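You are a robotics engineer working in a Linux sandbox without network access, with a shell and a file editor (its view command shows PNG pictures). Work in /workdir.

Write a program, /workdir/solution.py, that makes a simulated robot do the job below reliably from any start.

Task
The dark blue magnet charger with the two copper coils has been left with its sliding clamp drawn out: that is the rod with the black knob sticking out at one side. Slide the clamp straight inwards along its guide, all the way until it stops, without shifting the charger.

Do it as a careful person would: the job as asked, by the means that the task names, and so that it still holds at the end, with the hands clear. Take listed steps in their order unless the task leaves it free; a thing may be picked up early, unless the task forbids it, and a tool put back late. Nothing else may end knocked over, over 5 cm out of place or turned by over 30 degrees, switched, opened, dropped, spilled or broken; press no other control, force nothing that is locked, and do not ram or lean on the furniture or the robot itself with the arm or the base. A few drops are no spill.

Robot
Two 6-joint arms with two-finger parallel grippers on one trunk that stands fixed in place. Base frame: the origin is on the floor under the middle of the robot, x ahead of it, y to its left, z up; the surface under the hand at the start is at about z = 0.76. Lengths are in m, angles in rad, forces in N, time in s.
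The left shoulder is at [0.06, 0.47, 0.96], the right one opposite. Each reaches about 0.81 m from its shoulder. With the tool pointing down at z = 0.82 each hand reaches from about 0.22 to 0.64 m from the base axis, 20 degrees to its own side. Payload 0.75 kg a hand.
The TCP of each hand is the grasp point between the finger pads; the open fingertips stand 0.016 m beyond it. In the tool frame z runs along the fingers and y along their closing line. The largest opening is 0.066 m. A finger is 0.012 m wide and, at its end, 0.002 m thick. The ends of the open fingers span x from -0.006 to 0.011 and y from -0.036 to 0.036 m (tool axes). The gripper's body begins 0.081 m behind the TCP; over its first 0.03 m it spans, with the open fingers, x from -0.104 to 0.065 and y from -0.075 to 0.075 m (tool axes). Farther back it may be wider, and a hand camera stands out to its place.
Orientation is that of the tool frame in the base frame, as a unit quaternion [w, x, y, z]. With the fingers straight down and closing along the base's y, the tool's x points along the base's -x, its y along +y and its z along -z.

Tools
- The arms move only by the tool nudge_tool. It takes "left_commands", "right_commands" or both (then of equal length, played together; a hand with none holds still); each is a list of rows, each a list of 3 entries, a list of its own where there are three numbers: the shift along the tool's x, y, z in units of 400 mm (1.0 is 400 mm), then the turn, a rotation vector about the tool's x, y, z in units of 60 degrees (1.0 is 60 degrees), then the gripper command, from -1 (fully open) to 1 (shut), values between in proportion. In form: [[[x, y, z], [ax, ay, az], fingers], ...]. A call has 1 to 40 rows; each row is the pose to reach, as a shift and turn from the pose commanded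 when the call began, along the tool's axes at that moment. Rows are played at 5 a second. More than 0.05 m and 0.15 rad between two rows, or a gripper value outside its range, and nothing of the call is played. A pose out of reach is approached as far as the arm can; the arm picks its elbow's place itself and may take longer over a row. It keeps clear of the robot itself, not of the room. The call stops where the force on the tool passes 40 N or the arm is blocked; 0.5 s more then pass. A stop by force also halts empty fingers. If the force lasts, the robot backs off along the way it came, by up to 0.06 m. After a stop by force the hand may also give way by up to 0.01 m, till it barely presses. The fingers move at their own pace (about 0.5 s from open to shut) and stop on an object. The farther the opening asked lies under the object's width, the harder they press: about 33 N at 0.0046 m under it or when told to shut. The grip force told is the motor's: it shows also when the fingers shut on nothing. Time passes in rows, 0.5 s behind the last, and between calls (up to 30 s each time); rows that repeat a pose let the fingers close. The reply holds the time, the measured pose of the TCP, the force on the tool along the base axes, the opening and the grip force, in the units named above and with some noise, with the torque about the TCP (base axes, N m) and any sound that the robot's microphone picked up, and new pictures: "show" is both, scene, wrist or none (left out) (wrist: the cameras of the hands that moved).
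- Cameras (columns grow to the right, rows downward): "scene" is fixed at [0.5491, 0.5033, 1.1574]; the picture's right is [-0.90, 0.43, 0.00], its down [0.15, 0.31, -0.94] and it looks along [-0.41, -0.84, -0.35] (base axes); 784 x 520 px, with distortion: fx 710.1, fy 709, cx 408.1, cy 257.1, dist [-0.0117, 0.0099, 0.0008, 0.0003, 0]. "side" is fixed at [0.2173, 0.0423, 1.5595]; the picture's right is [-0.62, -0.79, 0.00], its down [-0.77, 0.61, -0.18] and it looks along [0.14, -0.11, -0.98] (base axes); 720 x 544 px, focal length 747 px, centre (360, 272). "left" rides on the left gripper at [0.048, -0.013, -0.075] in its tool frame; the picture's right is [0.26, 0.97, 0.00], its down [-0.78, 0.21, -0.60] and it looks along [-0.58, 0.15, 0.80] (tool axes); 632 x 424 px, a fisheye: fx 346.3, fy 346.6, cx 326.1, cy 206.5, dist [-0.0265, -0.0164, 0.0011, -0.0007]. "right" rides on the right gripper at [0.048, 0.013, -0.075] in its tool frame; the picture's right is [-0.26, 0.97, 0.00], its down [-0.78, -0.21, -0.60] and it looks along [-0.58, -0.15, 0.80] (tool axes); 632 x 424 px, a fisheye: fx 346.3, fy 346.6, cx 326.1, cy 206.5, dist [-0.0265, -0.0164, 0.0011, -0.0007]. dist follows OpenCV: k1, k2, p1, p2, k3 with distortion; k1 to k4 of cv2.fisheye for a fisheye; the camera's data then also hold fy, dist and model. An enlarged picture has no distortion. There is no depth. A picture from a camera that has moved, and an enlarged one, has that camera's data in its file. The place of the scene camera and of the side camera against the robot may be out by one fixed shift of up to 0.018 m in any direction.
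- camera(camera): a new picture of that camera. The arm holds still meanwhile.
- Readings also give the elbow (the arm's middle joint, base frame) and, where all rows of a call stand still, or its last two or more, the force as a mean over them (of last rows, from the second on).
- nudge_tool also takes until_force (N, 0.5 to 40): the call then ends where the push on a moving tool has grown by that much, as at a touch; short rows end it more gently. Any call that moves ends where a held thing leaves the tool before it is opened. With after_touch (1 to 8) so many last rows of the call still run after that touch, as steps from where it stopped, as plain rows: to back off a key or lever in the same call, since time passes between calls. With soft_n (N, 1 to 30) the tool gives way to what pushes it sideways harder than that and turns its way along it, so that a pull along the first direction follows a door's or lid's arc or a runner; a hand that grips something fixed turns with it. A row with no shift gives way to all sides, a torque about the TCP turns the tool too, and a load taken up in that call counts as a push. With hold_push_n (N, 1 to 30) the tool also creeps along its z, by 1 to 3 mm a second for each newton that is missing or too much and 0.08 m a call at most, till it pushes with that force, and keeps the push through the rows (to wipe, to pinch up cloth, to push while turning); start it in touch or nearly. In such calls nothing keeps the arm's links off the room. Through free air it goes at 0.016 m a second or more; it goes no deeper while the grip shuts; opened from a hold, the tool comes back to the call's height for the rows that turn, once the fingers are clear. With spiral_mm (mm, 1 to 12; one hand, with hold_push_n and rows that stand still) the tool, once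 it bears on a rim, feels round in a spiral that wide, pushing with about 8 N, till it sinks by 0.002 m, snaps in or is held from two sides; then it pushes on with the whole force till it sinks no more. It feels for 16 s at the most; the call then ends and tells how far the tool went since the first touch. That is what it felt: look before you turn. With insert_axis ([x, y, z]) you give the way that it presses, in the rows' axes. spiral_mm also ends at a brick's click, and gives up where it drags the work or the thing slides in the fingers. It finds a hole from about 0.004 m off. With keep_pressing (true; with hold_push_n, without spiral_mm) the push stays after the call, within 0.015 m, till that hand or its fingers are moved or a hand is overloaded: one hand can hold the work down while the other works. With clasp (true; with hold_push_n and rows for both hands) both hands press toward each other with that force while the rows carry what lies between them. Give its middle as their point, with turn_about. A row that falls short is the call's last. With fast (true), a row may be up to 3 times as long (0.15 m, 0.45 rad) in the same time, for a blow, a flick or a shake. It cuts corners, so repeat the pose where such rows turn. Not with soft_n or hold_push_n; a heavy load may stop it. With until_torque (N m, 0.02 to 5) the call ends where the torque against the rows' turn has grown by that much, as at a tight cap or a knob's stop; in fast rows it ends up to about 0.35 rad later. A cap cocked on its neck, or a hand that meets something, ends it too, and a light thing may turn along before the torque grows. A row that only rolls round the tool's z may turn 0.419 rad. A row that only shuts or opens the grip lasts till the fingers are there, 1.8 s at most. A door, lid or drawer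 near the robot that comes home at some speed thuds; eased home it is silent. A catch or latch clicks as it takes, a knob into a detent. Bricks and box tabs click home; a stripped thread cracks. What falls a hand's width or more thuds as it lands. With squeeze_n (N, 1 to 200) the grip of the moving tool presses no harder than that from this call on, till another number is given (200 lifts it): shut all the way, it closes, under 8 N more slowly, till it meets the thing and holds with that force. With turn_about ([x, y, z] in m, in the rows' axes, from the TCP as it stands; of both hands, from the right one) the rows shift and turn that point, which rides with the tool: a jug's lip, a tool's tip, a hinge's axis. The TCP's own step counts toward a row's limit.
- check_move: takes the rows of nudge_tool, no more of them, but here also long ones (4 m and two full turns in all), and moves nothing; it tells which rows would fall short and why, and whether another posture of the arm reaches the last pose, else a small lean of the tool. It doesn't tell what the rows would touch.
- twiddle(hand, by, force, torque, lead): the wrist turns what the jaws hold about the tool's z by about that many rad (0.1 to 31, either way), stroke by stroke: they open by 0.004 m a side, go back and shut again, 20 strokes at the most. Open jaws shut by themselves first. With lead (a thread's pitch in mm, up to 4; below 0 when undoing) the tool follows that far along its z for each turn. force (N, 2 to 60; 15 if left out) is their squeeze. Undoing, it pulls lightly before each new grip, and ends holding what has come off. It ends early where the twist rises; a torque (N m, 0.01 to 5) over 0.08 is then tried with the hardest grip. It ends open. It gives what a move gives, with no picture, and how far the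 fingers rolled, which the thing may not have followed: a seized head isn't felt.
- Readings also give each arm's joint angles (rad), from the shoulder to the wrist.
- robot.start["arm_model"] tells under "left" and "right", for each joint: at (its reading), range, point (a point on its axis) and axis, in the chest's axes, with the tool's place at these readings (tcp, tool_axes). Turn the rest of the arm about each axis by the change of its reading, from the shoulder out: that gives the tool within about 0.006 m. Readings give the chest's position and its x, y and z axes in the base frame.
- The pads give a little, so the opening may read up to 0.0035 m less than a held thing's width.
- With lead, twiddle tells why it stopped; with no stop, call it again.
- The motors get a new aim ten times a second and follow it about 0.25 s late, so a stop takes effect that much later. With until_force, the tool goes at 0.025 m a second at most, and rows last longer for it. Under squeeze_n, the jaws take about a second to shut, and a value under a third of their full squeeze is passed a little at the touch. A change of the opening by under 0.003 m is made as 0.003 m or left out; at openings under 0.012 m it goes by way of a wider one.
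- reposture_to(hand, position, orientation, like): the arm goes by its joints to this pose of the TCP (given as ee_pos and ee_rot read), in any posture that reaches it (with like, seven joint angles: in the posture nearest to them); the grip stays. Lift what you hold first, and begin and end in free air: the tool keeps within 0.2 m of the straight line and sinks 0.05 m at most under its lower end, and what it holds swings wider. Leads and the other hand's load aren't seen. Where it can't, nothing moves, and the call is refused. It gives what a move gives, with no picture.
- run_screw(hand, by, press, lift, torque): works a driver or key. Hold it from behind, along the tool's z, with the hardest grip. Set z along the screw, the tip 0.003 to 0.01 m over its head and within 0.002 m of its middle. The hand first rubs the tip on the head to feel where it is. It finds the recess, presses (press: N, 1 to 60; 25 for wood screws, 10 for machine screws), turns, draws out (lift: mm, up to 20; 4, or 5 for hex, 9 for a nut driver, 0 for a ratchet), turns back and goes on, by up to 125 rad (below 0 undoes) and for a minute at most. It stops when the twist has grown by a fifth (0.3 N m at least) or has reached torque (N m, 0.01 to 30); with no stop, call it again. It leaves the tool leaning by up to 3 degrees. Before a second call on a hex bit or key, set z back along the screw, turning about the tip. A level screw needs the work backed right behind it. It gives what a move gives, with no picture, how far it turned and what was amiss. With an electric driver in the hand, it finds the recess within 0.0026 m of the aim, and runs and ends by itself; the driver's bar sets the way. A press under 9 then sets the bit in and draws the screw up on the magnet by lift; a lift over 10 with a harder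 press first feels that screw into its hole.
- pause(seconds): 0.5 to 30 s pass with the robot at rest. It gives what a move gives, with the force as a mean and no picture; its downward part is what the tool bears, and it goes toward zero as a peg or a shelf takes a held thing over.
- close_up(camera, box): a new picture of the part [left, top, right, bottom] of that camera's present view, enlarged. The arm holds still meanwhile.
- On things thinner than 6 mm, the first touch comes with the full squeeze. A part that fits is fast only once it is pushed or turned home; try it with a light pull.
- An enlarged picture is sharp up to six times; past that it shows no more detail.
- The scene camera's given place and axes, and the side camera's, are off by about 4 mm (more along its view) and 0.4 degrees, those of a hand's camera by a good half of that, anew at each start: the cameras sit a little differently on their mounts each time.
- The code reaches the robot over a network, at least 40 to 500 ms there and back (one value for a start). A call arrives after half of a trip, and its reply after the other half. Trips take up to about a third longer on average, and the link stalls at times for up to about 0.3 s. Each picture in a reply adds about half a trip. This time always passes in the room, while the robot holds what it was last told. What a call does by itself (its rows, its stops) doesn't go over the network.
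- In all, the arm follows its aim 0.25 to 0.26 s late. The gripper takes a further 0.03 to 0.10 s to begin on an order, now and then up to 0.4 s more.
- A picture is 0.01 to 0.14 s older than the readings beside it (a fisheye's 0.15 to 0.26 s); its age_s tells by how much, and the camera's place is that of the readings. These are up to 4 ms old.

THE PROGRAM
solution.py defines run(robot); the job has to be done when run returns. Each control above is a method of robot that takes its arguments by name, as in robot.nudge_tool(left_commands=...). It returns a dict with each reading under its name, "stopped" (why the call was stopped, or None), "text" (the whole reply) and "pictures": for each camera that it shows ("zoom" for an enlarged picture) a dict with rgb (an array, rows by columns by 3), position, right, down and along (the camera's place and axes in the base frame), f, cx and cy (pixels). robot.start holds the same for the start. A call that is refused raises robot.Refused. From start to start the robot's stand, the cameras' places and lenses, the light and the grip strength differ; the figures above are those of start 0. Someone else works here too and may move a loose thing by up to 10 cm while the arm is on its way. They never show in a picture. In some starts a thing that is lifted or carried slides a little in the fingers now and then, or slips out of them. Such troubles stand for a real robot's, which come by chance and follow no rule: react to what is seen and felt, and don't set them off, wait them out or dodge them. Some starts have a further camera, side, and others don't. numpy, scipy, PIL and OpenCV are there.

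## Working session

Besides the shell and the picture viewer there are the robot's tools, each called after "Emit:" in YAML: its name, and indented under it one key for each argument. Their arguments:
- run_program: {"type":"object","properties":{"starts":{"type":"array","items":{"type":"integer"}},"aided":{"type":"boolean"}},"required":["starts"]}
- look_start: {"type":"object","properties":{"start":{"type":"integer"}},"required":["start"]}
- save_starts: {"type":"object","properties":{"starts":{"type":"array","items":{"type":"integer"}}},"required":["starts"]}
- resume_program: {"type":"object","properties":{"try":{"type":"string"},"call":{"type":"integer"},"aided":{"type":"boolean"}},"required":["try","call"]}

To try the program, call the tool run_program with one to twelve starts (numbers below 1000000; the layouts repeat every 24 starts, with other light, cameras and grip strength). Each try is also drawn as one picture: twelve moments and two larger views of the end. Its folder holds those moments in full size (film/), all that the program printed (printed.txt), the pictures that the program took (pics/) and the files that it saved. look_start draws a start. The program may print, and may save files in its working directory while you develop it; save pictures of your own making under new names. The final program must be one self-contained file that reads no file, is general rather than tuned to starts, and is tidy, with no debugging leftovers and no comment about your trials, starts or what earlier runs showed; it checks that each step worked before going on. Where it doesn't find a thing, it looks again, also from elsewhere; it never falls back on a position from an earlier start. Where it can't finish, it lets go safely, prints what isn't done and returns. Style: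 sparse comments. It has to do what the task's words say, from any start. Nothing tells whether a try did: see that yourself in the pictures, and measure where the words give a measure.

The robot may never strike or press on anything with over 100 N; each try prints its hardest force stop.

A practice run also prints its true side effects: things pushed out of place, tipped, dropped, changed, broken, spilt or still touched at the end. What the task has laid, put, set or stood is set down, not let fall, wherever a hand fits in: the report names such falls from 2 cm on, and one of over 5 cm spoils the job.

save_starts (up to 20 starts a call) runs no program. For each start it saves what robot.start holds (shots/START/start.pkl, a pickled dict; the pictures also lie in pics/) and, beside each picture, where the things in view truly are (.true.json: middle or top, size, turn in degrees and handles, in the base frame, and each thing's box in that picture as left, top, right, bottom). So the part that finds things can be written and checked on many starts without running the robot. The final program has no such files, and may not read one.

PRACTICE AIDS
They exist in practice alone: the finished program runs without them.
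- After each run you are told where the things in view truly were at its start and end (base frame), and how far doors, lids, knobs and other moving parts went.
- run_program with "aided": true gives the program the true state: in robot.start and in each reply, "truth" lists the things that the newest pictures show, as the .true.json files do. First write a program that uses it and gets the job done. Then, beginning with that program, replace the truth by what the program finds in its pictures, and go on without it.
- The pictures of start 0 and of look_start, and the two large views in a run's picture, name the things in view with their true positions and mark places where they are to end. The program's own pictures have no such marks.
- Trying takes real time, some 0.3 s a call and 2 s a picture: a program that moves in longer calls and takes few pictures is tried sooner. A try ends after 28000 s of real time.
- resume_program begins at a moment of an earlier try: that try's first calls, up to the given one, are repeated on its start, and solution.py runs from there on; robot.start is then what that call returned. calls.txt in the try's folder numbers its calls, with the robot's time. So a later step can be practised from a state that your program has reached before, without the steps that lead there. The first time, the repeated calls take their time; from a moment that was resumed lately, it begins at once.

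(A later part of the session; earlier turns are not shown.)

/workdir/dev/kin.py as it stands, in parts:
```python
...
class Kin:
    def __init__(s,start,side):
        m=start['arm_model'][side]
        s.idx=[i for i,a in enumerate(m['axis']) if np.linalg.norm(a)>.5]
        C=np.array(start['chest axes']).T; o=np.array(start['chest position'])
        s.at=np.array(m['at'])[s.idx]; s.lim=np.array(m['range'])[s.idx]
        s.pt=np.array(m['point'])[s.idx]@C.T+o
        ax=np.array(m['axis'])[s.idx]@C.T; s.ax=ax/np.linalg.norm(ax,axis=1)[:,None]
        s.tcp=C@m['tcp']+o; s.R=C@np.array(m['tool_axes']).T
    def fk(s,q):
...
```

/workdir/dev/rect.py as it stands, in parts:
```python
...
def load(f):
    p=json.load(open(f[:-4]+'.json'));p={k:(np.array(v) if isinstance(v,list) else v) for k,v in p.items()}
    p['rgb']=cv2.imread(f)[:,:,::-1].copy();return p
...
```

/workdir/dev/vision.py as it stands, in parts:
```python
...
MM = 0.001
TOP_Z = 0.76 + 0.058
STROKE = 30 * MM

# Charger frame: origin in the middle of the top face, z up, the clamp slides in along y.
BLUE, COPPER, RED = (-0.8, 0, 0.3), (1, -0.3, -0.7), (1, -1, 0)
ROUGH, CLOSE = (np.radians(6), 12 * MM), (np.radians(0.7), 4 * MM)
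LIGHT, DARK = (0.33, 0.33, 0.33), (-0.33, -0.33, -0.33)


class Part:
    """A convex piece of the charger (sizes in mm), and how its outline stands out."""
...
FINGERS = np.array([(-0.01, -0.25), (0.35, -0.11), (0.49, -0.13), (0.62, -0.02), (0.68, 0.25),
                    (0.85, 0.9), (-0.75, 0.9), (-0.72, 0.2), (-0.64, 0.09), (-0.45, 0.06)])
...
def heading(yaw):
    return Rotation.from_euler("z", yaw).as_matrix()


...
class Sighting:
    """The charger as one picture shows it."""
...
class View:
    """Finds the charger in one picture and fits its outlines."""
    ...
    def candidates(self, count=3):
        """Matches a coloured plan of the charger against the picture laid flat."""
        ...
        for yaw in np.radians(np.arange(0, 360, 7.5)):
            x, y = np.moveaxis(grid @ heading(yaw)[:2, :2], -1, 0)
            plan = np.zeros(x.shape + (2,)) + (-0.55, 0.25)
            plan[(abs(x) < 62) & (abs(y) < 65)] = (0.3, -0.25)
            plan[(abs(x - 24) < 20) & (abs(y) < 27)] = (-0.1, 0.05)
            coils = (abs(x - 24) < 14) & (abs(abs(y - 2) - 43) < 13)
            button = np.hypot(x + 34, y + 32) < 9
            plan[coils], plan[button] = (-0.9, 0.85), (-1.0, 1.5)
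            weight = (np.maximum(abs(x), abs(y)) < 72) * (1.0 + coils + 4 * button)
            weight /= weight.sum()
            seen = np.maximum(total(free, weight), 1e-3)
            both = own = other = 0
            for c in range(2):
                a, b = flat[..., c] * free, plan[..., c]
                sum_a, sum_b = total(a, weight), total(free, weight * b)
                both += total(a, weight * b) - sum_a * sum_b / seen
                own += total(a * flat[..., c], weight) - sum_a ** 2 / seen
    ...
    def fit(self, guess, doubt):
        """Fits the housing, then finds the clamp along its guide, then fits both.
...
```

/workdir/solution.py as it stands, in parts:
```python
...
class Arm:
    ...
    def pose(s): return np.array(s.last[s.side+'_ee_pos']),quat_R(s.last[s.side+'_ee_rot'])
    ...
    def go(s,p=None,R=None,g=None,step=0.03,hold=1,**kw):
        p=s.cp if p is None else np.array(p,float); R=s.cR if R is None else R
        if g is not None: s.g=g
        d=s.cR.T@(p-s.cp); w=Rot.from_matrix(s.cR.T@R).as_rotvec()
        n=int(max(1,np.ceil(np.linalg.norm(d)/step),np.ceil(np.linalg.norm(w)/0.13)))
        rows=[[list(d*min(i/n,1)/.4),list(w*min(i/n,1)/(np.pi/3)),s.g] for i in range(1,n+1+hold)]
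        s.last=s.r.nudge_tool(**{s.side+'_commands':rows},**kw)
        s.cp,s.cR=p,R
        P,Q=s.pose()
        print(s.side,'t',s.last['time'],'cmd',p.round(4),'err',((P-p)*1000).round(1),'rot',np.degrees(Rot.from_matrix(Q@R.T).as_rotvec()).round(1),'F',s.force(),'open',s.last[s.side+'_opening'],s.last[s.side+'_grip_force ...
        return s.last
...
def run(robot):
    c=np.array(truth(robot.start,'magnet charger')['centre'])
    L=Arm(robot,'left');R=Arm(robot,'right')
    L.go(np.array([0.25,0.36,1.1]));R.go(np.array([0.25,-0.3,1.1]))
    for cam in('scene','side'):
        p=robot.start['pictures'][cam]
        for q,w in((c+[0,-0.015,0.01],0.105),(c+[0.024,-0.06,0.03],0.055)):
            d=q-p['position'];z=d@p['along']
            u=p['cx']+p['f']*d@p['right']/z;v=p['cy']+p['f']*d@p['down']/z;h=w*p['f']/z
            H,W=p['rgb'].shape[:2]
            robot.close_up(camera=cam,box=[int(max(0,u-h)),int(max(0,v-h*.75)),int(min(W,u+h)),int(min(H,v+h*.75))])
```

```bash
cd /workdir; sed -i 's/< 72) \* (1.0 + coils + 4 \* button)/< 66) * (1.0 + 2 * coils + 6 * button)/' dev/vision.py; cat > dev/motion.py <<'E'


class GiveUp(Exception):
    pass


class Arm:
    """One arm's model and moves. Moves go by the readings, as the joints trail their command."""

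    def __init__(self, robot, side):
        self.robot, self.side, self.readings = robot, side, robot.start
        self.outward = 1 if side == "left" else -1
        model = robot.start["arm_model"][side]
        chest, origin = np.array(robot.start["chest axes"]).T, robot.start["chest position"]
        self.joints = np.linalg.norm(model["axis"], axis=1) > 0.5
        self.home, self.limits, points, axes = (
            np.array(model[key])[self.joints] for key in ("at", "range", "point", "axis"))
        self.pivots, self.axes = points @ chest.T + origin, axes @ chest.T
        self.tcp, self.tool = chest @ model["tcp"] + origin, chest @ np.transpose(model["tool_axes"])

    @property
    def position(self):
        return np.array(self.readings[self.side + "_ee_pos"])

    @property
    def rotation(self):
        return Rotation.from_quat(np.roll(self.readings[self.side + "_ee_rot"], -1)).as_matrix()

    def forward(self, angles):
        turn, shift, axes, pivots = np.eye(3), np.zeros(3), [], []
        for axis, pivot, change in zip(self.axes, self.pivots, angles - self.home):
            axes.append(turn @ axis)
            pivots.append(turn @ pivot + shift)
            joint = Rotation.from_rotvec(axis * change).as_matrix()
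            shift, turn = shift + turn @ (pivot - joint @ pivot), turn @ joint
        tcp = turn @ self.tcp + shift
        return tcp, turn @ self.tool, np.hstack([np.cross(axes, tcp - pivots), axes]).T

    def solve(self, position, rotation):
        """Joint angles for this pose, well clear of limits and singular postures, or None."""
        for roll in (0, -2, 2):
            angles = np.r_[self.home[:5], roll]
            for _ in range(40):
                tcp, tool, jacobian = self.forward(angles)
                miss = np.r_[position - tcp, Rotation.from_matrix(rotation @ tool.T).as_rotvec()]
                step = np.linalg.solve(jacobian.T @ jacobian + 1e-5 * np.eye(6), jacobian.T @ miss)
                if abs(miss).max() < 1e-3:
                    room = abs(angles[:, None] - self.limits).min()
                    if room > 0.15 and angles[2] > 0.6 and angles[4] > 0.3:
                        return angles
                    break
                angles = np.clip(angles + step / max(1, abs(step).max() / 0.4), *self.limits.T)
        return None

    def shift(self, by, pace=0.025):
        """A straight move with the fingers shut, pace m to a row. Tells if it ran through."""
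        count = int(np.clip(np.ceil(np.linalg.norm(by) / pace), 1, 39))
        way = self.rotation.T @ by / 0.4
        rows = [[(way * min(i / count, 1)).tolist(), [0, 0, 0], 1] for i in range(1, count + 2)]
        self.readings = self.robot.nudge_tool(**{self.side + "_commands": rows})
        return self.readings["stopped"] is None

    def travel(self, position, rotation):
        """A move through free air to any pose. Tells if the hand got there."""
        angles = self.solve(position, rotation)
        if angles is None:
            return False
        like = np.zeros(len(self.joints))
        like[self.joints] = angles
        try:
            self.readings = self.robot.reposture_to(
                hand=self.side, position=position.tolist(), like=like.tolist(),
                orientation=np.roll(Rotation.from_matrix(rotation).as_quat(), 1).tolist())
        except self.robot.Refused:
            return False
        return np.linalg.norm(self.position - position) < 0.04

    def park(self):
        spot = np.array([0.28, 0.36 * self.outward, 1.08])
        if np.linalg.norm(self.position - spot) > 0.04:
            self.shift(spot - self.position)

    def view(self):
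        picture = self.robot.camera(camera=self.side)["pictures"][self.side]
        covered = FINGERS * (-self.outward, 1) * picture["f"] + (picture["cx"], picture["cy"])
        return View(picture, covered)


class Stance:
    """How a hand stands to the charger: shut fingers behind the knob, camera over the jaws."""

    def __init__(self, arm, lean, rake):
        self.arm = arm
        side = np.sign(lean)
        tilt = Rotation.from_euler("xy", [rake, -lean], degrees=True).as_matrix()
        self.tool = tilt @ np.diag([side, -side, -1])
        self.pad = self.tool @ (np.array([2, -6 * side, 6]) * MM)
        gaze = self.tool @ (-0.17, -0.3 * side, 0.94)
        self.lookout = -0.25 * gaze - self.tool @ (0.048, 0, -0.075)

    def behind_knob(self, slid, gap=0.0, height=0.0):
        return KNOB_FACE + (0, slid - gap, height) - self.pad

    def suits(self, sight):
        level = heading(sight.yaw)
        spots = self.behind_knob(STROKE), self.behind_knob(0, RUN_UP), self.lookout
        return all(self.arm.solve(sight.origin + level @ spot, level @ self.tool) is not None
                   for spot in spots)


class Job:
    def __init__(self, robot):
        self.robot = robot
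        self.arms = [Arm(robot, "right"), Arm(robot, "left")]
        self.stance = None
        self.sight = None
        self.hand = None
        self.low = False

    @property
    def arm(self):
        return self.stance.arm

    def search(self):
        """Finds the charger roughly: with the fixed cameras, then from over the table."""
        for name in ("scene", "side"):
            if name in self.robot.start["pictures"]:
                sight = View(self.robot.camera(camera=name)["pictures"][name]).find()
                if sight:
                    return sight
        for arm in self.arms:
            arm.park()
        for y, x in product((0.12, 0.3, 0.0), (0.3, 0.42, 0.22)):
            for arm in self.arms:
                if arm.travel(np.array([x, y * arm.outward, 1.06]), DOWN_VIEW):
                    arm.shift(np.zeros(3))
                    sight = arm.view().find()
                    arm.park()
                    if sight:
                        return sight
        raise GiveUp("the charger was not found")

    def note(self, sight):
        """Takes over a hand camera's sighting; it gives the TCP's true place on the charger."""
        self.sight = sight
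        self.hand = (self.arm.position - sight.origin) @ sight.rotation

    def levelled(self):
        level = heading(self.sight.yaw)
        return replace(self.sight, rotation=level, origin=self.arm.position - level @ self.hand)

    def overlook(self, sight):
        """Brings a hand that can reach the knob to where its camera sees the whole charger."""
        for _ in range(5):
            stances = [Stance(arm, *angles) for arm in self.arms for angles in LEANS]
            stances.sort(key=lambda stance: stance.tool[0, 0] < 0)
            level = heading(sight.yaw)
            for stance in filter(lambda stance: stance.suits(sight), stances):
                for arm in self.arms:
                    if arm is not stance.arm:
                        arm.park()
                if stance.arm.travel(sight.origin + level @ stance.lookout, level @ stance.tool):
                    self.stance = stance
                    break
            else:
                raise GiveUp("neither hand can reach the knob")
            self.arm.shift(np.zeros(3))
            seen = self.arm.view().find(sight)
            if seen is None:
                self.arm.park()
                sight = self.search()
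                continue
            self.note(seen)
            before, sight = sight, self.levelled()
            turned = np.arccos(np.cos(sight.yaw - before.yaw))
            if (np.linalg.norm(sight.origin - before.origin) < 0.035 and turned < np.radians(10)
                    and seen.clamp_match > CLAMP_MATCH):
                return
        raise GiveUp("no clear view of the clamp")

    def advance(self, by, pace):
        """Moves the hand (charger axes) and looks again. Tells if all is as expected."""
        way = heading(self.sight.yaw)
        start = self.arm.position
        smooth = self.arm.shift(way @ by, pace)
        self.hand = self.hand + (self.arm.position - start) @ way
        guess = replace(self.sight, origin=self.arm.position - self.sight.rotation @ self.hand)
        seen = self.arm.view().fit(guess, CLOSE)
        if seen.match < MATCH or seen.clamp_match < CLAMP_MATCH:
            return False
        self.note(seen)
        return smooth

    def way_to(self, gap, height=0.0):
        return self.stance.behind_knob(self.sight.slid, gap, height) - self.hand

    def line_up(self):
        """Lowers the fingers behind the knob and brings them near it, on its axis."""
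        self.low = True
        for gap, height, pace in ((RUN_UP, 0.05, 0.02), (RUN_UP, 0.003, 0.01), (0.012, 0, 0.005)):
            if not self.advance(self.way_to(gap, height), pace):
                return False
        for _ in range(4):
            way = self.way_to(0.01)
            if abs(way[0]) < 5 * MM and -5 * MM < way[2] < 8 * MM:
                return True
            if not self.advance(way, 0.005):
                return False
        return False

    def push(self):
        """Slides the clamp in by measured steps; the last one only just leans on the stop."""
        began, strain = self.sight.slid, 0.0
        for _ in range(14):
            slid, gap = self.sight.slid, self.way_to(0)[1]
            left = STROKE - slid
            touching = slid > began + MM or gap < -3 * MM
            last = left < 5 * MM
            step = max(left + SEAT - strain, 0.7 * MM) if last else min(left - 3 * MM, 12 * MM)
            if not touching:
                step = min(step + max(gap - 5 * MM, 0), 20 * MM)
            if not self.advance(np.array([0, step, 0]), 0.002 if last else 0.004):
                return
            if touching:
                strain = max(0, strain * last + step - (self.sight.slid - slid))
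            if strain > 3 * MM or (last and self.sight.slid > STROKE - HOME):
                return

    def withdraw(self):
        """Straight back off the knob first, so that the fingers can't drag it, then up."""
        if self.low:
            self.arm.shift(heading(self.sight.yaw) @ (0, -0.025, 0), 0.008)
            self.arm.shift(np.array([0, 0, 0.1]))
            self.low = False

    def do(self):
        self.overlook(self.search())
        for _ in range(5):
            if self.line_up():
                self.push()
            sight = self.levelled()
            self.withdraw()
            self.overlook(sight)
            if self.sight.slid > STROKE - 1.5 * HOME:
                return
        raise GiveUp(f"the clamp is still {(STROKE - self.sight.slid) / MM:.0f} mm from its stop")


def run(robot):
    job = Job(robot)
    try:
        job.do()
        print("Done: the clamp is in at its stop and the hands are clear.")
    except (GiveUp, robot.Refused) as reason:
        job.withdraw()
        print(f"Not done, the clamp was not seen to be home: {reason}")
E
python3 - <<'E'
s=open('/workdir/dev/vision.py').read()
s=s.replace('''STROKE = 30 * MM
''','''STROKE = 30 * MM
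HOME = 0.5 * MM
SEAT = 1.5 * MM
RUN_UP = 30 * MM
KNOB_FACE = np.array([24, -102, 11]) * MM
MATCH, CLAMP_MATCH = 0.45, 0.35
LEANS = [(side * lean, rake) for side in (1, -1) for lean, rake in ((25, 15), (35, 20), (25, 0))]
DOWN_VIEW = Rotation.from_euler("y", 195, degrees=True).as_matrix()
''')
s+='''
    def find(self, *hints):
        fits = [self.fit(guess, ROUGH) for guess in (*hints, *self.candidates())]
        best = max(fits, key=lambda sight: sight.match)
        return best if best.match > MATCH + 0.05 else None
'''
open('/workdir/dev/vision.py','w').write(s)
E
cat > dev/debug.py <<'E'


# ---- dev only
import pickle as _pk
_LOG=[];_T={}
def _d(s): return f"o={(s.origin*1000).round(1)} r={np.degrees(Rotation.from_matrix(s.rotation).as_rotvec()).round(1)} s={s.slid*1000:.2f} m={s.match:.2f} c={s.clamp_match:.2f}"
class _R:
    def __init__(s,r): s._r=r;s.start=r.start;s.Refused=r.Refused
    def __getattr__(s,n):
        f=getattr(s._r,n)
        def g(**k):
            try: r=f(**k)
            except s.Refused as e: print('REFUSED',n,e);raise
            if 'truth' in r and n in('camera','close_up'):
                _T.clear();_T.update({x['name']:x for x in r['truth']})
            if n in('nudge_tool','reposture_to'):
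                h=k.get('hand') or ('left' if 'left_commands' in k else 'right')
                print(f"  {n[:5]} {h} t={r['time']} p={(np.array(r[h+'_ee_pos'])*1000).round(1)} F={r[h+'_wrist_force']} q={np.round(r[h+'_joint angles'],2)[[0,1,3,4,5,6]]}",r['stopped'] or '',*[l for l in r['text'].split('\n') if 'reach' in l or 'short' in l])
            return r
        return g
def _wrap(cls,name,fn):
    o=getattr(cls,name)
    def g(self,*a,**k):
        r=o(self,*a,**k);fn(self,a,r);return r
    setattr(cls,name,g)
def _tr():
    a=_T.get('magnet charger clamp');b=_T.get('magnet charger')
    return (a and a['now']*1000),(b and b['centre']),(b and b['yaw'])
def _fit(v,a,r):
    if a[1] is CLOSE: print('    track',_d(r),'TRUE',_tr());_LOG.append(('track',v.picture,vars(a[0]),vars(r),_tr()))
def _find(v,a,r):
    print('    find',r and _d(r),'TRUE',_tr());_LOG.append(('find',v.picture,vars(a[0]) if a else None,r and vars(r),_tr()))
_wrap(View,'fit',_fit);_wrap(View,'find',_find)
_wrap(Job,'advance',lambda j,a,r:print('    by',(a[0]*1000).round(1),'-> way',(j.way_to(0)*1000).round(1),r))
_run=run
def run(robot):
    np.set_printoptions(suppress=True,linewidth=200)
    try: _run(_R(robot))
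    finally: _pk.dump(_LOG,open('log.pkl','wb'))
E
cat dev/vision.py dev/motion.py dev/debug.py > solution.py; python3 -c "
import solution as S,pickle,numpy as np,time
class R: start=pickle.load(open('shots/0/start.pkl','rb'))
j=S.Job(R)
np.set_printoptions(precision=2,suppress=True)
for y in(-.05,.06,.11,.16,.2,.26):
  for x in (.3,.39,.48):
    s=S.Sighting(np.eye(3),np.array([x,y,.818]));t=time.time()
    print(x,y,[(a.side[0],l) for a in j.arms for l in S.LEANS if S.Stance(a,*l).suits(s)],round(time.time()-t,1))
st=S.Stance(j.arms[0],25,15);print(st.lookout,st.pad,st.tool,S.DOWN_VIEW)
"
```

```text
0.3 -0.05 [('r', (25, 0)), ('r', (-25, 15)), ('r', (-35, 20)), ('r', (-25, 0))] 0.1
0.39 -0.05 [('r', (25, 0)), ('r', (-25, 15)), ('r', (-35, 20))] 0.1
0.48 -0.05 [('r', (25, 15)), ('r', (25, 0))] 0.2
0.3 0.06 [('r', (25, 15)), ('r', (35, 20)), ('r', (25, 0)), ('r', (-25, 15)), ('r', (-35, 20)), ('l', (25, 0))] 0.1
0.39 0.06 [('r', (25, 15)), ('r', (25, 0))] 0.2
0.48 0.06 [('r', (25, 15)), ('r', (25, 0))] 0.2
0.3 0.11 [('r', (25, 15)), ('r', (35, 20)), ('r', (25, 0)), ('r', (-25, 15)), ('r', (-35, 20)), ('l', (25, 15)), ('l', (25, 0))] 0.1
0.39 0.11 [('r', (25, 15)), ('r', (35, 20)), ('r', (25, 0)), ('l', (25, 0))] 0.2
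0.48 0.11 [('r', (25, 15)), ('r', (35, 20))] 0.2
0.3 0.16 [('r', (25, 15)), ('r', (35, 20)), ('r', (25, 0)), ('l', (25, 15)), ('l', (35, 20)), ('l', (25, 0)), ('l', (-25, 0))] 0.1
0.39 0.16 [('r', (25, 15)), ('r', (35, 20)), ('l', (25, 15)), ('l', (35, 20)), ('l', (25, 0))] 0.1
0.48 0.16 [('l', (25, 0))] 0.2
0.3 0.2 [('r', (25, 15)), ('r', (35, 20)), ('l', (25, 15)), ('l', (35, 20)), ('l', (25, 0)), ('l', (-25, 0))] 0.1
0.39 0.2 [('r', (35, 20)), ('l', (25, 15)), ('l', (35, 20)), ('l', (25, 0))] 0.1
0.48 0.2 [('l', (25, 15)), ('l', (35, 20)), ('l', (25, 0))] 0.2
0.3 0.26 [('l', (25, 15)), ('l', (35, 20)), ('l', (25, 0)), ('l', (-25, 15)), ('l', (-25, 0))] 0.1
0.39 0.26 [('l', (25, 15)), ('l', (35, 20)), ('l', (25, 0)), ('l', (-25, 0))] 0.1
0.48 0.26 [('l', (25, 15)), ('l', (35, 20)), ('l', (25, 0))] 0.2
[-0.06 -0.11  0.12] [ 0.    0.01 -0.  ] [[ 0.91  0.11  0.41]
 [ 0.   -0.97  0.26]
 [ 0.42 -0.23 -0.88]] [[-0.97  0.   -0.26]
 [ 0.    1.    0.  ]
 [ 0.26  0.   -0.97]]
```

```bash
cd /workdir; ls; ls dev runs; cat dev/vision.py
```

```text
dev
pics
runs
shots
solution.py
start0
dev:
a.png
b.png
b.py
base.py
c.png
calib.py
d.png
debug.py
grid.py
kin.py
motion.py
o1.txt
o2.txt
rect.py
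sheet.py
t1.py
t2.py
t3.py
t4.py
util.py
vision.py
zoomfits.pkl

runs:
003_start0
004_start3
005_start3
005_start4
006_start3
006_start4
007_start0
007_start14
007_start9
from dataclasses import dataclass, replace
from itertools import product

import cv2
import numpy as np
from scipy.spatial import ConvexHull
from scipy.spatial.transform import Rotation

MM = 0.001
TOP_Z = 0.76 + 0.058
STROKE = 30 * MM
HOME = 0.5 * MM
SEAT = 1.5 * MM
RUN_UP = 30 * MM
KNOB_FACE = np.array([24, -102, 11]) * MM
MATCH, CLAMP_MATCH = 0.45, 0.35
LEANS = [(side * lean, rake) for side in (1, -1) for lean, rake in ((25, 15), (35, 20), (25, 0))]
DOWN_VIEW = Rotation.from_euler("y", 195, degrees=True).as_matrix()

# Charger frame: origin in the middle of the top face, z up, the clamp slides in along y.
BLUE, COPPER, RED = (-0.8, 0, 0.3), (1, -0.3, -0.7), (1, -1, 0)
ROUGH, CLOSE = (np.radians(6), 12 * MM), (np.radians(0.7), 4 * MM)
LIGHT, DARK = (0.33, 0.33, 0.33), (-0.33, -0.33, -0.33)


class Part:
    """A convex piece of the charger (sizes in mm), and how its outline stands out."""

    def __init__(self, x, y, z, radius=0, axis=None, tint=None, signed=True, slides=False):
        self.tint, self.signed, self.slides = tint, signed, slides
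        span = np.array([x, y, z], float)
        half = (span[:, 1] - span[:, 0]) / 2
        signs = np.array(list(product((-1, 1), repeat=3)))
        if axis is None:
            arc = np.array([v for v in product((0, 1, 2), repeat=3) if max(v) == 2], float)
            arc *= radius / np.linalg.norm(arc, axis=1, keepdims=True)
            points = (signs[:, None] * (half - radius + arc)).reshape(-1, 3)
        else:
            ring = [(np.cos(a), np.sin(a)) for a in np.arange(24) * np.pi / 12]
            points = np.array([np.insert(r, axis, end) for r in ring for end in (-1, 1)]) * half
        self.points = np.unique(points + span.mean(axis=1), axis=0) * MM
        self.faces = None
        if half.min() > 0:
            self.faces = np.unique(ConvexHull(self.points).equations.round(7), axis=0)
        self.span = span

    def outline(self, eye, spacing):
        """Points on the silhouette seen from eye, and their anticlockwise tangents."""
        rays = self.points - eye
        ring = self.points[ConvexHull(rays[:, :2] / -rays[:, 2:]).vertices]
        ring = np.vstack([ring, ring[:1]])
        sides = np.diff(ring, axis=0)
        lengths = np.linalg.norm(sides, axis=1)
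        ends = np.cumsum(lengths)
        along = np.arange(spacing / 2, ends[-1], spacing)
        i = np.searchsorted(ends, along)
        tangents = sides[i] / lengths[i, None]
        return ring[i + 1] - tangents * (ends[i] - along)[:, None], tangents

    def hides(self, points, eye):
        at_eye = self.faces[:, :3] @ eye + self.faces[:, 3] + 0.3 * MM
        rate = (points - eye) @ self.faces[:, :3].T
        cross = -at_eye / np.where(rate == 0, 1e-12, rate)
        enter = np.where(rate < 0, cross, 0).max(axis=1)
        return enter < np.where(rate >= 0, cross, 1).min(axis=1).clip(max=1)


PARTS = [
    Part((-62, 62), (-65, 65), (-56, 0), radius=4, tint=BLUE),                       # housing
    Part((-42, -26), (-40, -24), (0, 5.2), axis=2, tint=RED),                        # button
    *(Part((11.2, 36.8), y, (-4.8, 20.8), axis=1, tint=COPPER) for y in ((-53.2, -29), (31, 55.5))),
    *(Part((14, 34), y, (-2, 18), axis=1) for y in ((-56, -26), (28, 58))),          # cores
    *(Part((x - 2, x + 2), (y - 2, y + 2), (0, 0), axis=2, tint=LIGHT, signed=False)
      for x, y in product((-53.2, 53.2), (-56.1, 56.1))),                            # screws
    Part((49.3, 56.7), (-18, 18), (0, 0), tint=LIGHT),                               # lettering
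    Part((-7.8, -4.1), (-23, 23), (0, 0), tint=LIGHT),
    Part((-35.9, -32.2), (-6, 42.3), (0, 0), tint=LIGHT),
    Part((4.2, 43.8), (17.5, 25.8), (0, 13.8)),                                      # fixed jaw
    Part((4.2, 43.8), (17.5, 25.8), (13.8, 13.8), tint=LIGHT, signed=False),
    Part((4.2, 43.8), (-25.7, -17.4), (0, 13.8), slides=True),                       # sliding jaw
    Part((4.2, 43.8), (-25.7, -17.4), (13.8, 13.8), tint=LIGHT, signed=False, slides=True),
    Part((20, 28), (-88, -26), (4, 12), axis=1, slides=True),                        # rod
    Part((14, 34), (-102, -88), (0.8, 21.8), radius=4, tint=DARK, slides=True),      # knob
]

# What the shut fingers cover in the right hand's picture, in focal lengths from its centre.
FINGERS = np.array([(-0.01, -0.25), (0.35, -0.11), (0.49, -0.13), (0.62, -0.02), (0.68, 0.25),
                    (0.85, 0.9), (-0.75, 0.9), (-0.72, 0.2), (-0.64, 0.09), (-0.45, 0.06)])


def camera_axes(picture):
    return np.array([picture["right"], picture["down"], picture["along"]], float)


def project(picture, points):
    """Pixels of base-frame points; those behind the camera land far outside."""
    local = (points - picture["position"]) @ camera_axes(picture).T
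    off_axis = np.maximum(np.hypot(local[..., 0], local[..., 1]), 1e-9)
    angle = np.arctan2(off_axis, local[..., 2])
    k = picture.get("dist", np.zeros(4))
    if picture.get("model") == "fisheye":
        radius = angle * np.polyval([k[3], k[2], k[1], k[0], 1], angle ** 2)
    else:
        radius = np.tan(np.minimum(angle, 1.2))
        radius = radius * np.polyval([k[1], k[0], 1], radius ** 2)
    radius = np.where(angle < 1.2, radius, 10)
    focal = np.array([picture["f"], picture.get("fy", picture["f"])])
    return local[..., :2] * (radius / off_axis)[..., None] * focal + [picture["cx"], picture["cy"]]


def sample(image, pixels):
    return cv2.remap(image, pixels.astype(np.float32), None, cv2.INTER_LINEAR)


def heading(yaw):
    return Rotation.from_euler("z", yaw).as_matrix()


@dataclass
class Sighting:
    """The charger as one picture shows it."""
    rotation: np.ndarray
    origin: np.ndarray
    slid: float = 0.0
    match: float = 0.0
    clamp_match: float = 0.0

    @property
    def yaw(self):
        r = self.rotation
        return np.arctan2(r[1, 0] - r[0, 1], r[0, 0] + r[1, 1])


class View:
    """Finds the charger in one picture and fits its outlines."""

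    def __init__(self, picture, blocked=()):
        self.picture = picture
        self.colour = np.log(picture["rgb"].astype(np.float32) + 12)
        self.free = np.zeros(picture["rgb"].shape[:2], np.float32)
        self.free[3:-3, 3:-3] = 1
        if len(blocked):
            cv2.fillPoly(self.free, [np.int32(blocked)], 0)

    def candidates(self, count=3):
        """Matches a coloured plan of the charger against the picture laid flat."""
        cell, reach = 3 * MM, 30
        xs, ys = np.arange(0.05, 0.85, cell), np.arange(-0.7, 0.7, cell)
        pixels = project(self.picture, np.stack(
            np.broadcast_arrays(xs[None], ys[:, None], TOP_Z + 5 * MM), axis=-1))
        smooth = cv2.GaussianBlur(self.colour, (0, 0), 1.2)
        flat, free = sample(smooth, pixels), sample(self.free, pixels)
        flat = np.dstack([flat[..., 2] - flat[..., 0], 1.5 * (flat[..., 0] - flat[..., 1])])
        grid = np.arange(-reach, reach + 1) * cell / MM
        grid = np.stack(np.meshgrid(grid, grid), axis=-1)
        best, best_yaw = np.full(free.shape, -1.0), np.zeros(free.shape)

        def total(image, kernel):
            return cv2.filter2D(image, -1, kernel.astype(np.float32), borderType=cv2.BORDER_CONSTANT)

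        for yaw in np.radians(np.arange(0, 360, 7.5)):
            x, y = np.moveaxis(grid @ heading(yaw)[:2, :2], -1, 0)
            plan = np.zeros(x.shape + (2,)) + (-0.55, 0.25)
            plan[(abs(x) < 62) & (abs(y) < 65)] = (0.3, -0.25)
            plan[(abs(x - 24) < 20) & (abs(y) < 27)] = (-0.1, 0.05)
            coils = (abs(x - 24) < 14) & (abs(abs(y - 2) - 43) < 13)
            button = np.hypot(x + 34, y + 32) < 9
            plan[coils], plan[button] = (-0.9, 0.85), (-1.0, 1.5)
            weight = (np.maximum(abs(x), abs(y)) < 66) * (1.0 + 2 * coils + 6 * button)
            weight /= weight.sum()
            seen = np.maximum(total(free, weight), 1e-3)
            both = own = other = 0
            for c in range(2):
                a, b = flat[..., c] * free, plan[..., c]
                sum_a, sum_b = total(a, weight), total(free, weight * b)
                both += total(a, weight * b) - sum_a * sum_b / seen
                own += total(a * flat[..., c], weight) - sum_a ** 2 / seen
                other += total(free, weight * b * b) - sum_b ** 2 / seen
            score = both / np.sqrt((own.clip(0) + 0.02) * (other.clip(0) + 0.02)) * seen ** 0.25
            best_yaw[score > best] = yaw
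            best = np.maximum(best, score)
        found = []
        for _ in range(count):
            row, col = np.unravel_index(best.argmax(), best.shape)
            found.append(Sighting(heading(best_yaw[row, col]), np.array([xs[col], ys[row], TOP_Z]),
                                  match=best[row, col]))
            cv2.circle(best, (int(col), int(row)), 8, -1.0, -1)
        return found

    def pixels(self, sight, points):
        return project(self.picture, points @ sight.rotation.T + sight.origin)

    def edges(self, sight, parts):
        """The visible outline points of these parts, with their outward normals in the picture."""
        eye = (self.picture["position"] - sight.origin) @ sight.rotation
        points, tangents, owners = [], [], []
        for part in parts:
            shift = np.array([0, sight.slid * part.slides, 0])
            on, along = part.outline(eye - shift, (4 if part is PARTS[0] else 2) * MM)
            points.append(on + shift)
            tangents.append(along)
            owners += [part] * len(on)
        points, tangents, owners = np.vstack(points), np.vstack(tangents), np.array(owners)
        at = self.pixels(sight, points)
        along = self.pixels(sight, points + 0.2 * MM * tangents) - at
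        normals = along[:, ::-1] * (-1, 1) / (np.linalg.norm(along, axis=1, keepdims=True) + 1e-9)
        keep = sample(self.free, at[None])[0] > 0.99
        for part in PARTS:
            if part.faces is not None:
                shift = np.array([0, sight.slid * part.slides, 0])
                keep[keep] = ~part.hides(points[keep] - shift, eye - shift)
        return points[keep], at[keep], normals[keep], owners[keep]

    def steps(self, at, normals, owners, reach):
        """For each outline point, the offset and strength of the likeliest colour step."""
        offsets = np.linspace(-reach, reach, 25)
        blur = max(0.8, reach / 10)
        pixels = at[:, None] + offsets[:, None] * normals[:, None]
        smooth = cv2.GaussianBlur(self.colour, (0, 0), blur)
        across = normals[:, None] * blur * 1.2
        change = sample(smooth, pixels - across) - sample(smooth, pixels + across)
        change = np.einsum("ijk,ik->ij", change, [part.tint for part in owners])
        change = np.where([[part.signed] for part in owners], change, abs(change))
        before, middle, after = change[:, :-2], change[:, 1:-1], change[:, 2:]
        peak = (middle > before) & (middle >= after) & (sample(self.free, pixels)[:, 1:-1] > 0.99)
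        bend = np.minimum(before + after - 2 * middle, -1e-9)
        where = offsets[1:-1] + reach / 24 * ((before - after) / bend).clip(-1, 1)
        strength = peak * middle.clip(0) ** 2 / (middle ** 2 + 0.12 ** 2)
        strength *= np.exp(-2 * (where / reach) ** 2)
        rows, pick = np.arange(len(at)), strength.argmax(axis=1)
        return where[rows, pick], strength[rows, pick]

    def support(self, sight, parts, reach):
        """How much of these parts' outline the picture bears out, from 0 to 1."""
        _, at, normals, owners = self.edges(sight, parts)
        return self.steps(at, normals, owners, reach)[1].sum() / (len(at) + 8) if len(at) else 0.0

    def refine(self, sight, parts, reach, guess, doubt):
        """One least-squares step on turn, shift and the clamp's travel, tied to the guess."""
        points, at, normals, owners = self.edges(sight, parts)
        if len(points) < 20:
            return sight
        offset, strength = self.steps(at, normals, owners, reach)
        axes = np.eye(3)
        motions = [np.cross(a, points) for a in axes] + list(axes)
        motions.append(np.outer([part.slides for part in owners], axes[1]))
        slope = np.stack([((self.pixels(sight, points + 1e-4 * m) - at) * normals).sum(axis=1)
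                          for m in motions], axis=1) / 1e-4
        back = np.r_[Rotation.from_matrix(sight.rotation.T @ guess.rotation).as_rotvec(),
                     (guess.origin - sight.origin) @ sight.rotation, 0]
        tie = (reach / np.r_[np.repeat(doubt, 3), 10 * MM]) ** 2
        step = np.zeros(7)
        for _ in range(4):
            weight = strength / (1 + ((offset - slope @ step) / (0.3 * reach)) ** 2)
            step = np.linalg.solve(slope.T * weight @ slope + np.diag(tie),
                                   slope.T @ (weight * offset) + tie * back)
        return Sighting(sight.rotation @ Rotation.from_rotvec(step[:3]).as_matrix(),
                        sight.origin + sight.rotation @ step[3:6], sight.slid + step[6])

    def fit(self, guess, doubt):
        """Fits the housing, then finds the clamp along its guide, then fits both.

        doubt says how far off the guess may be, in rad and m.
        """
        fixed = [part for part in PARTS if part.tint and not part.slides]
        moving = [part for part in PARTS if part.tint and part.slides]
        scale = self.picture["f"] / np.linalg.norm(guess.origin - self.picture["position"])
        fine = max(3.0, scale * MM)
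        tries = []
        for nudge in np.vstack([np.zeros(3), np.eye(3), -np.eye(3)]):
            sight = replace(guess, origin=guess.origin + nudge * doubt[1])
            for reach in np.geomspace(max(fine, doubt[1] * scale), fine, 7):
                sight = self.refine(sight, fixed, reach, guess, doubt)
            tries.append(sight)
        sight = max(tries, key=lambda option: self.support(option, fixed, fine))
        tries = [replace(sight, slid=s) for s in np.arange(0, STROKE + MM, MM)]
        sight = max(tries, key=lambda option: self.support(option, moving, 1.3 * fine))
        for reach in (1.5, 1, 1):
            sight = self.refine(sight, fixed + moving, reach * fine, guess, doubt)
        return replace(sight, match=self.support(sight, fixed, fine),
                       clamp_match=self.support(sight, moving, fine))

    def find(self, *hints):
        fits = [self.fit(guess, ROUGH) for guess in (*hints, *self.candidates())]
        best = max(fits, key=lambda sight: sight.match)
        return best if best.match > MATCH + 0.05 else None
```

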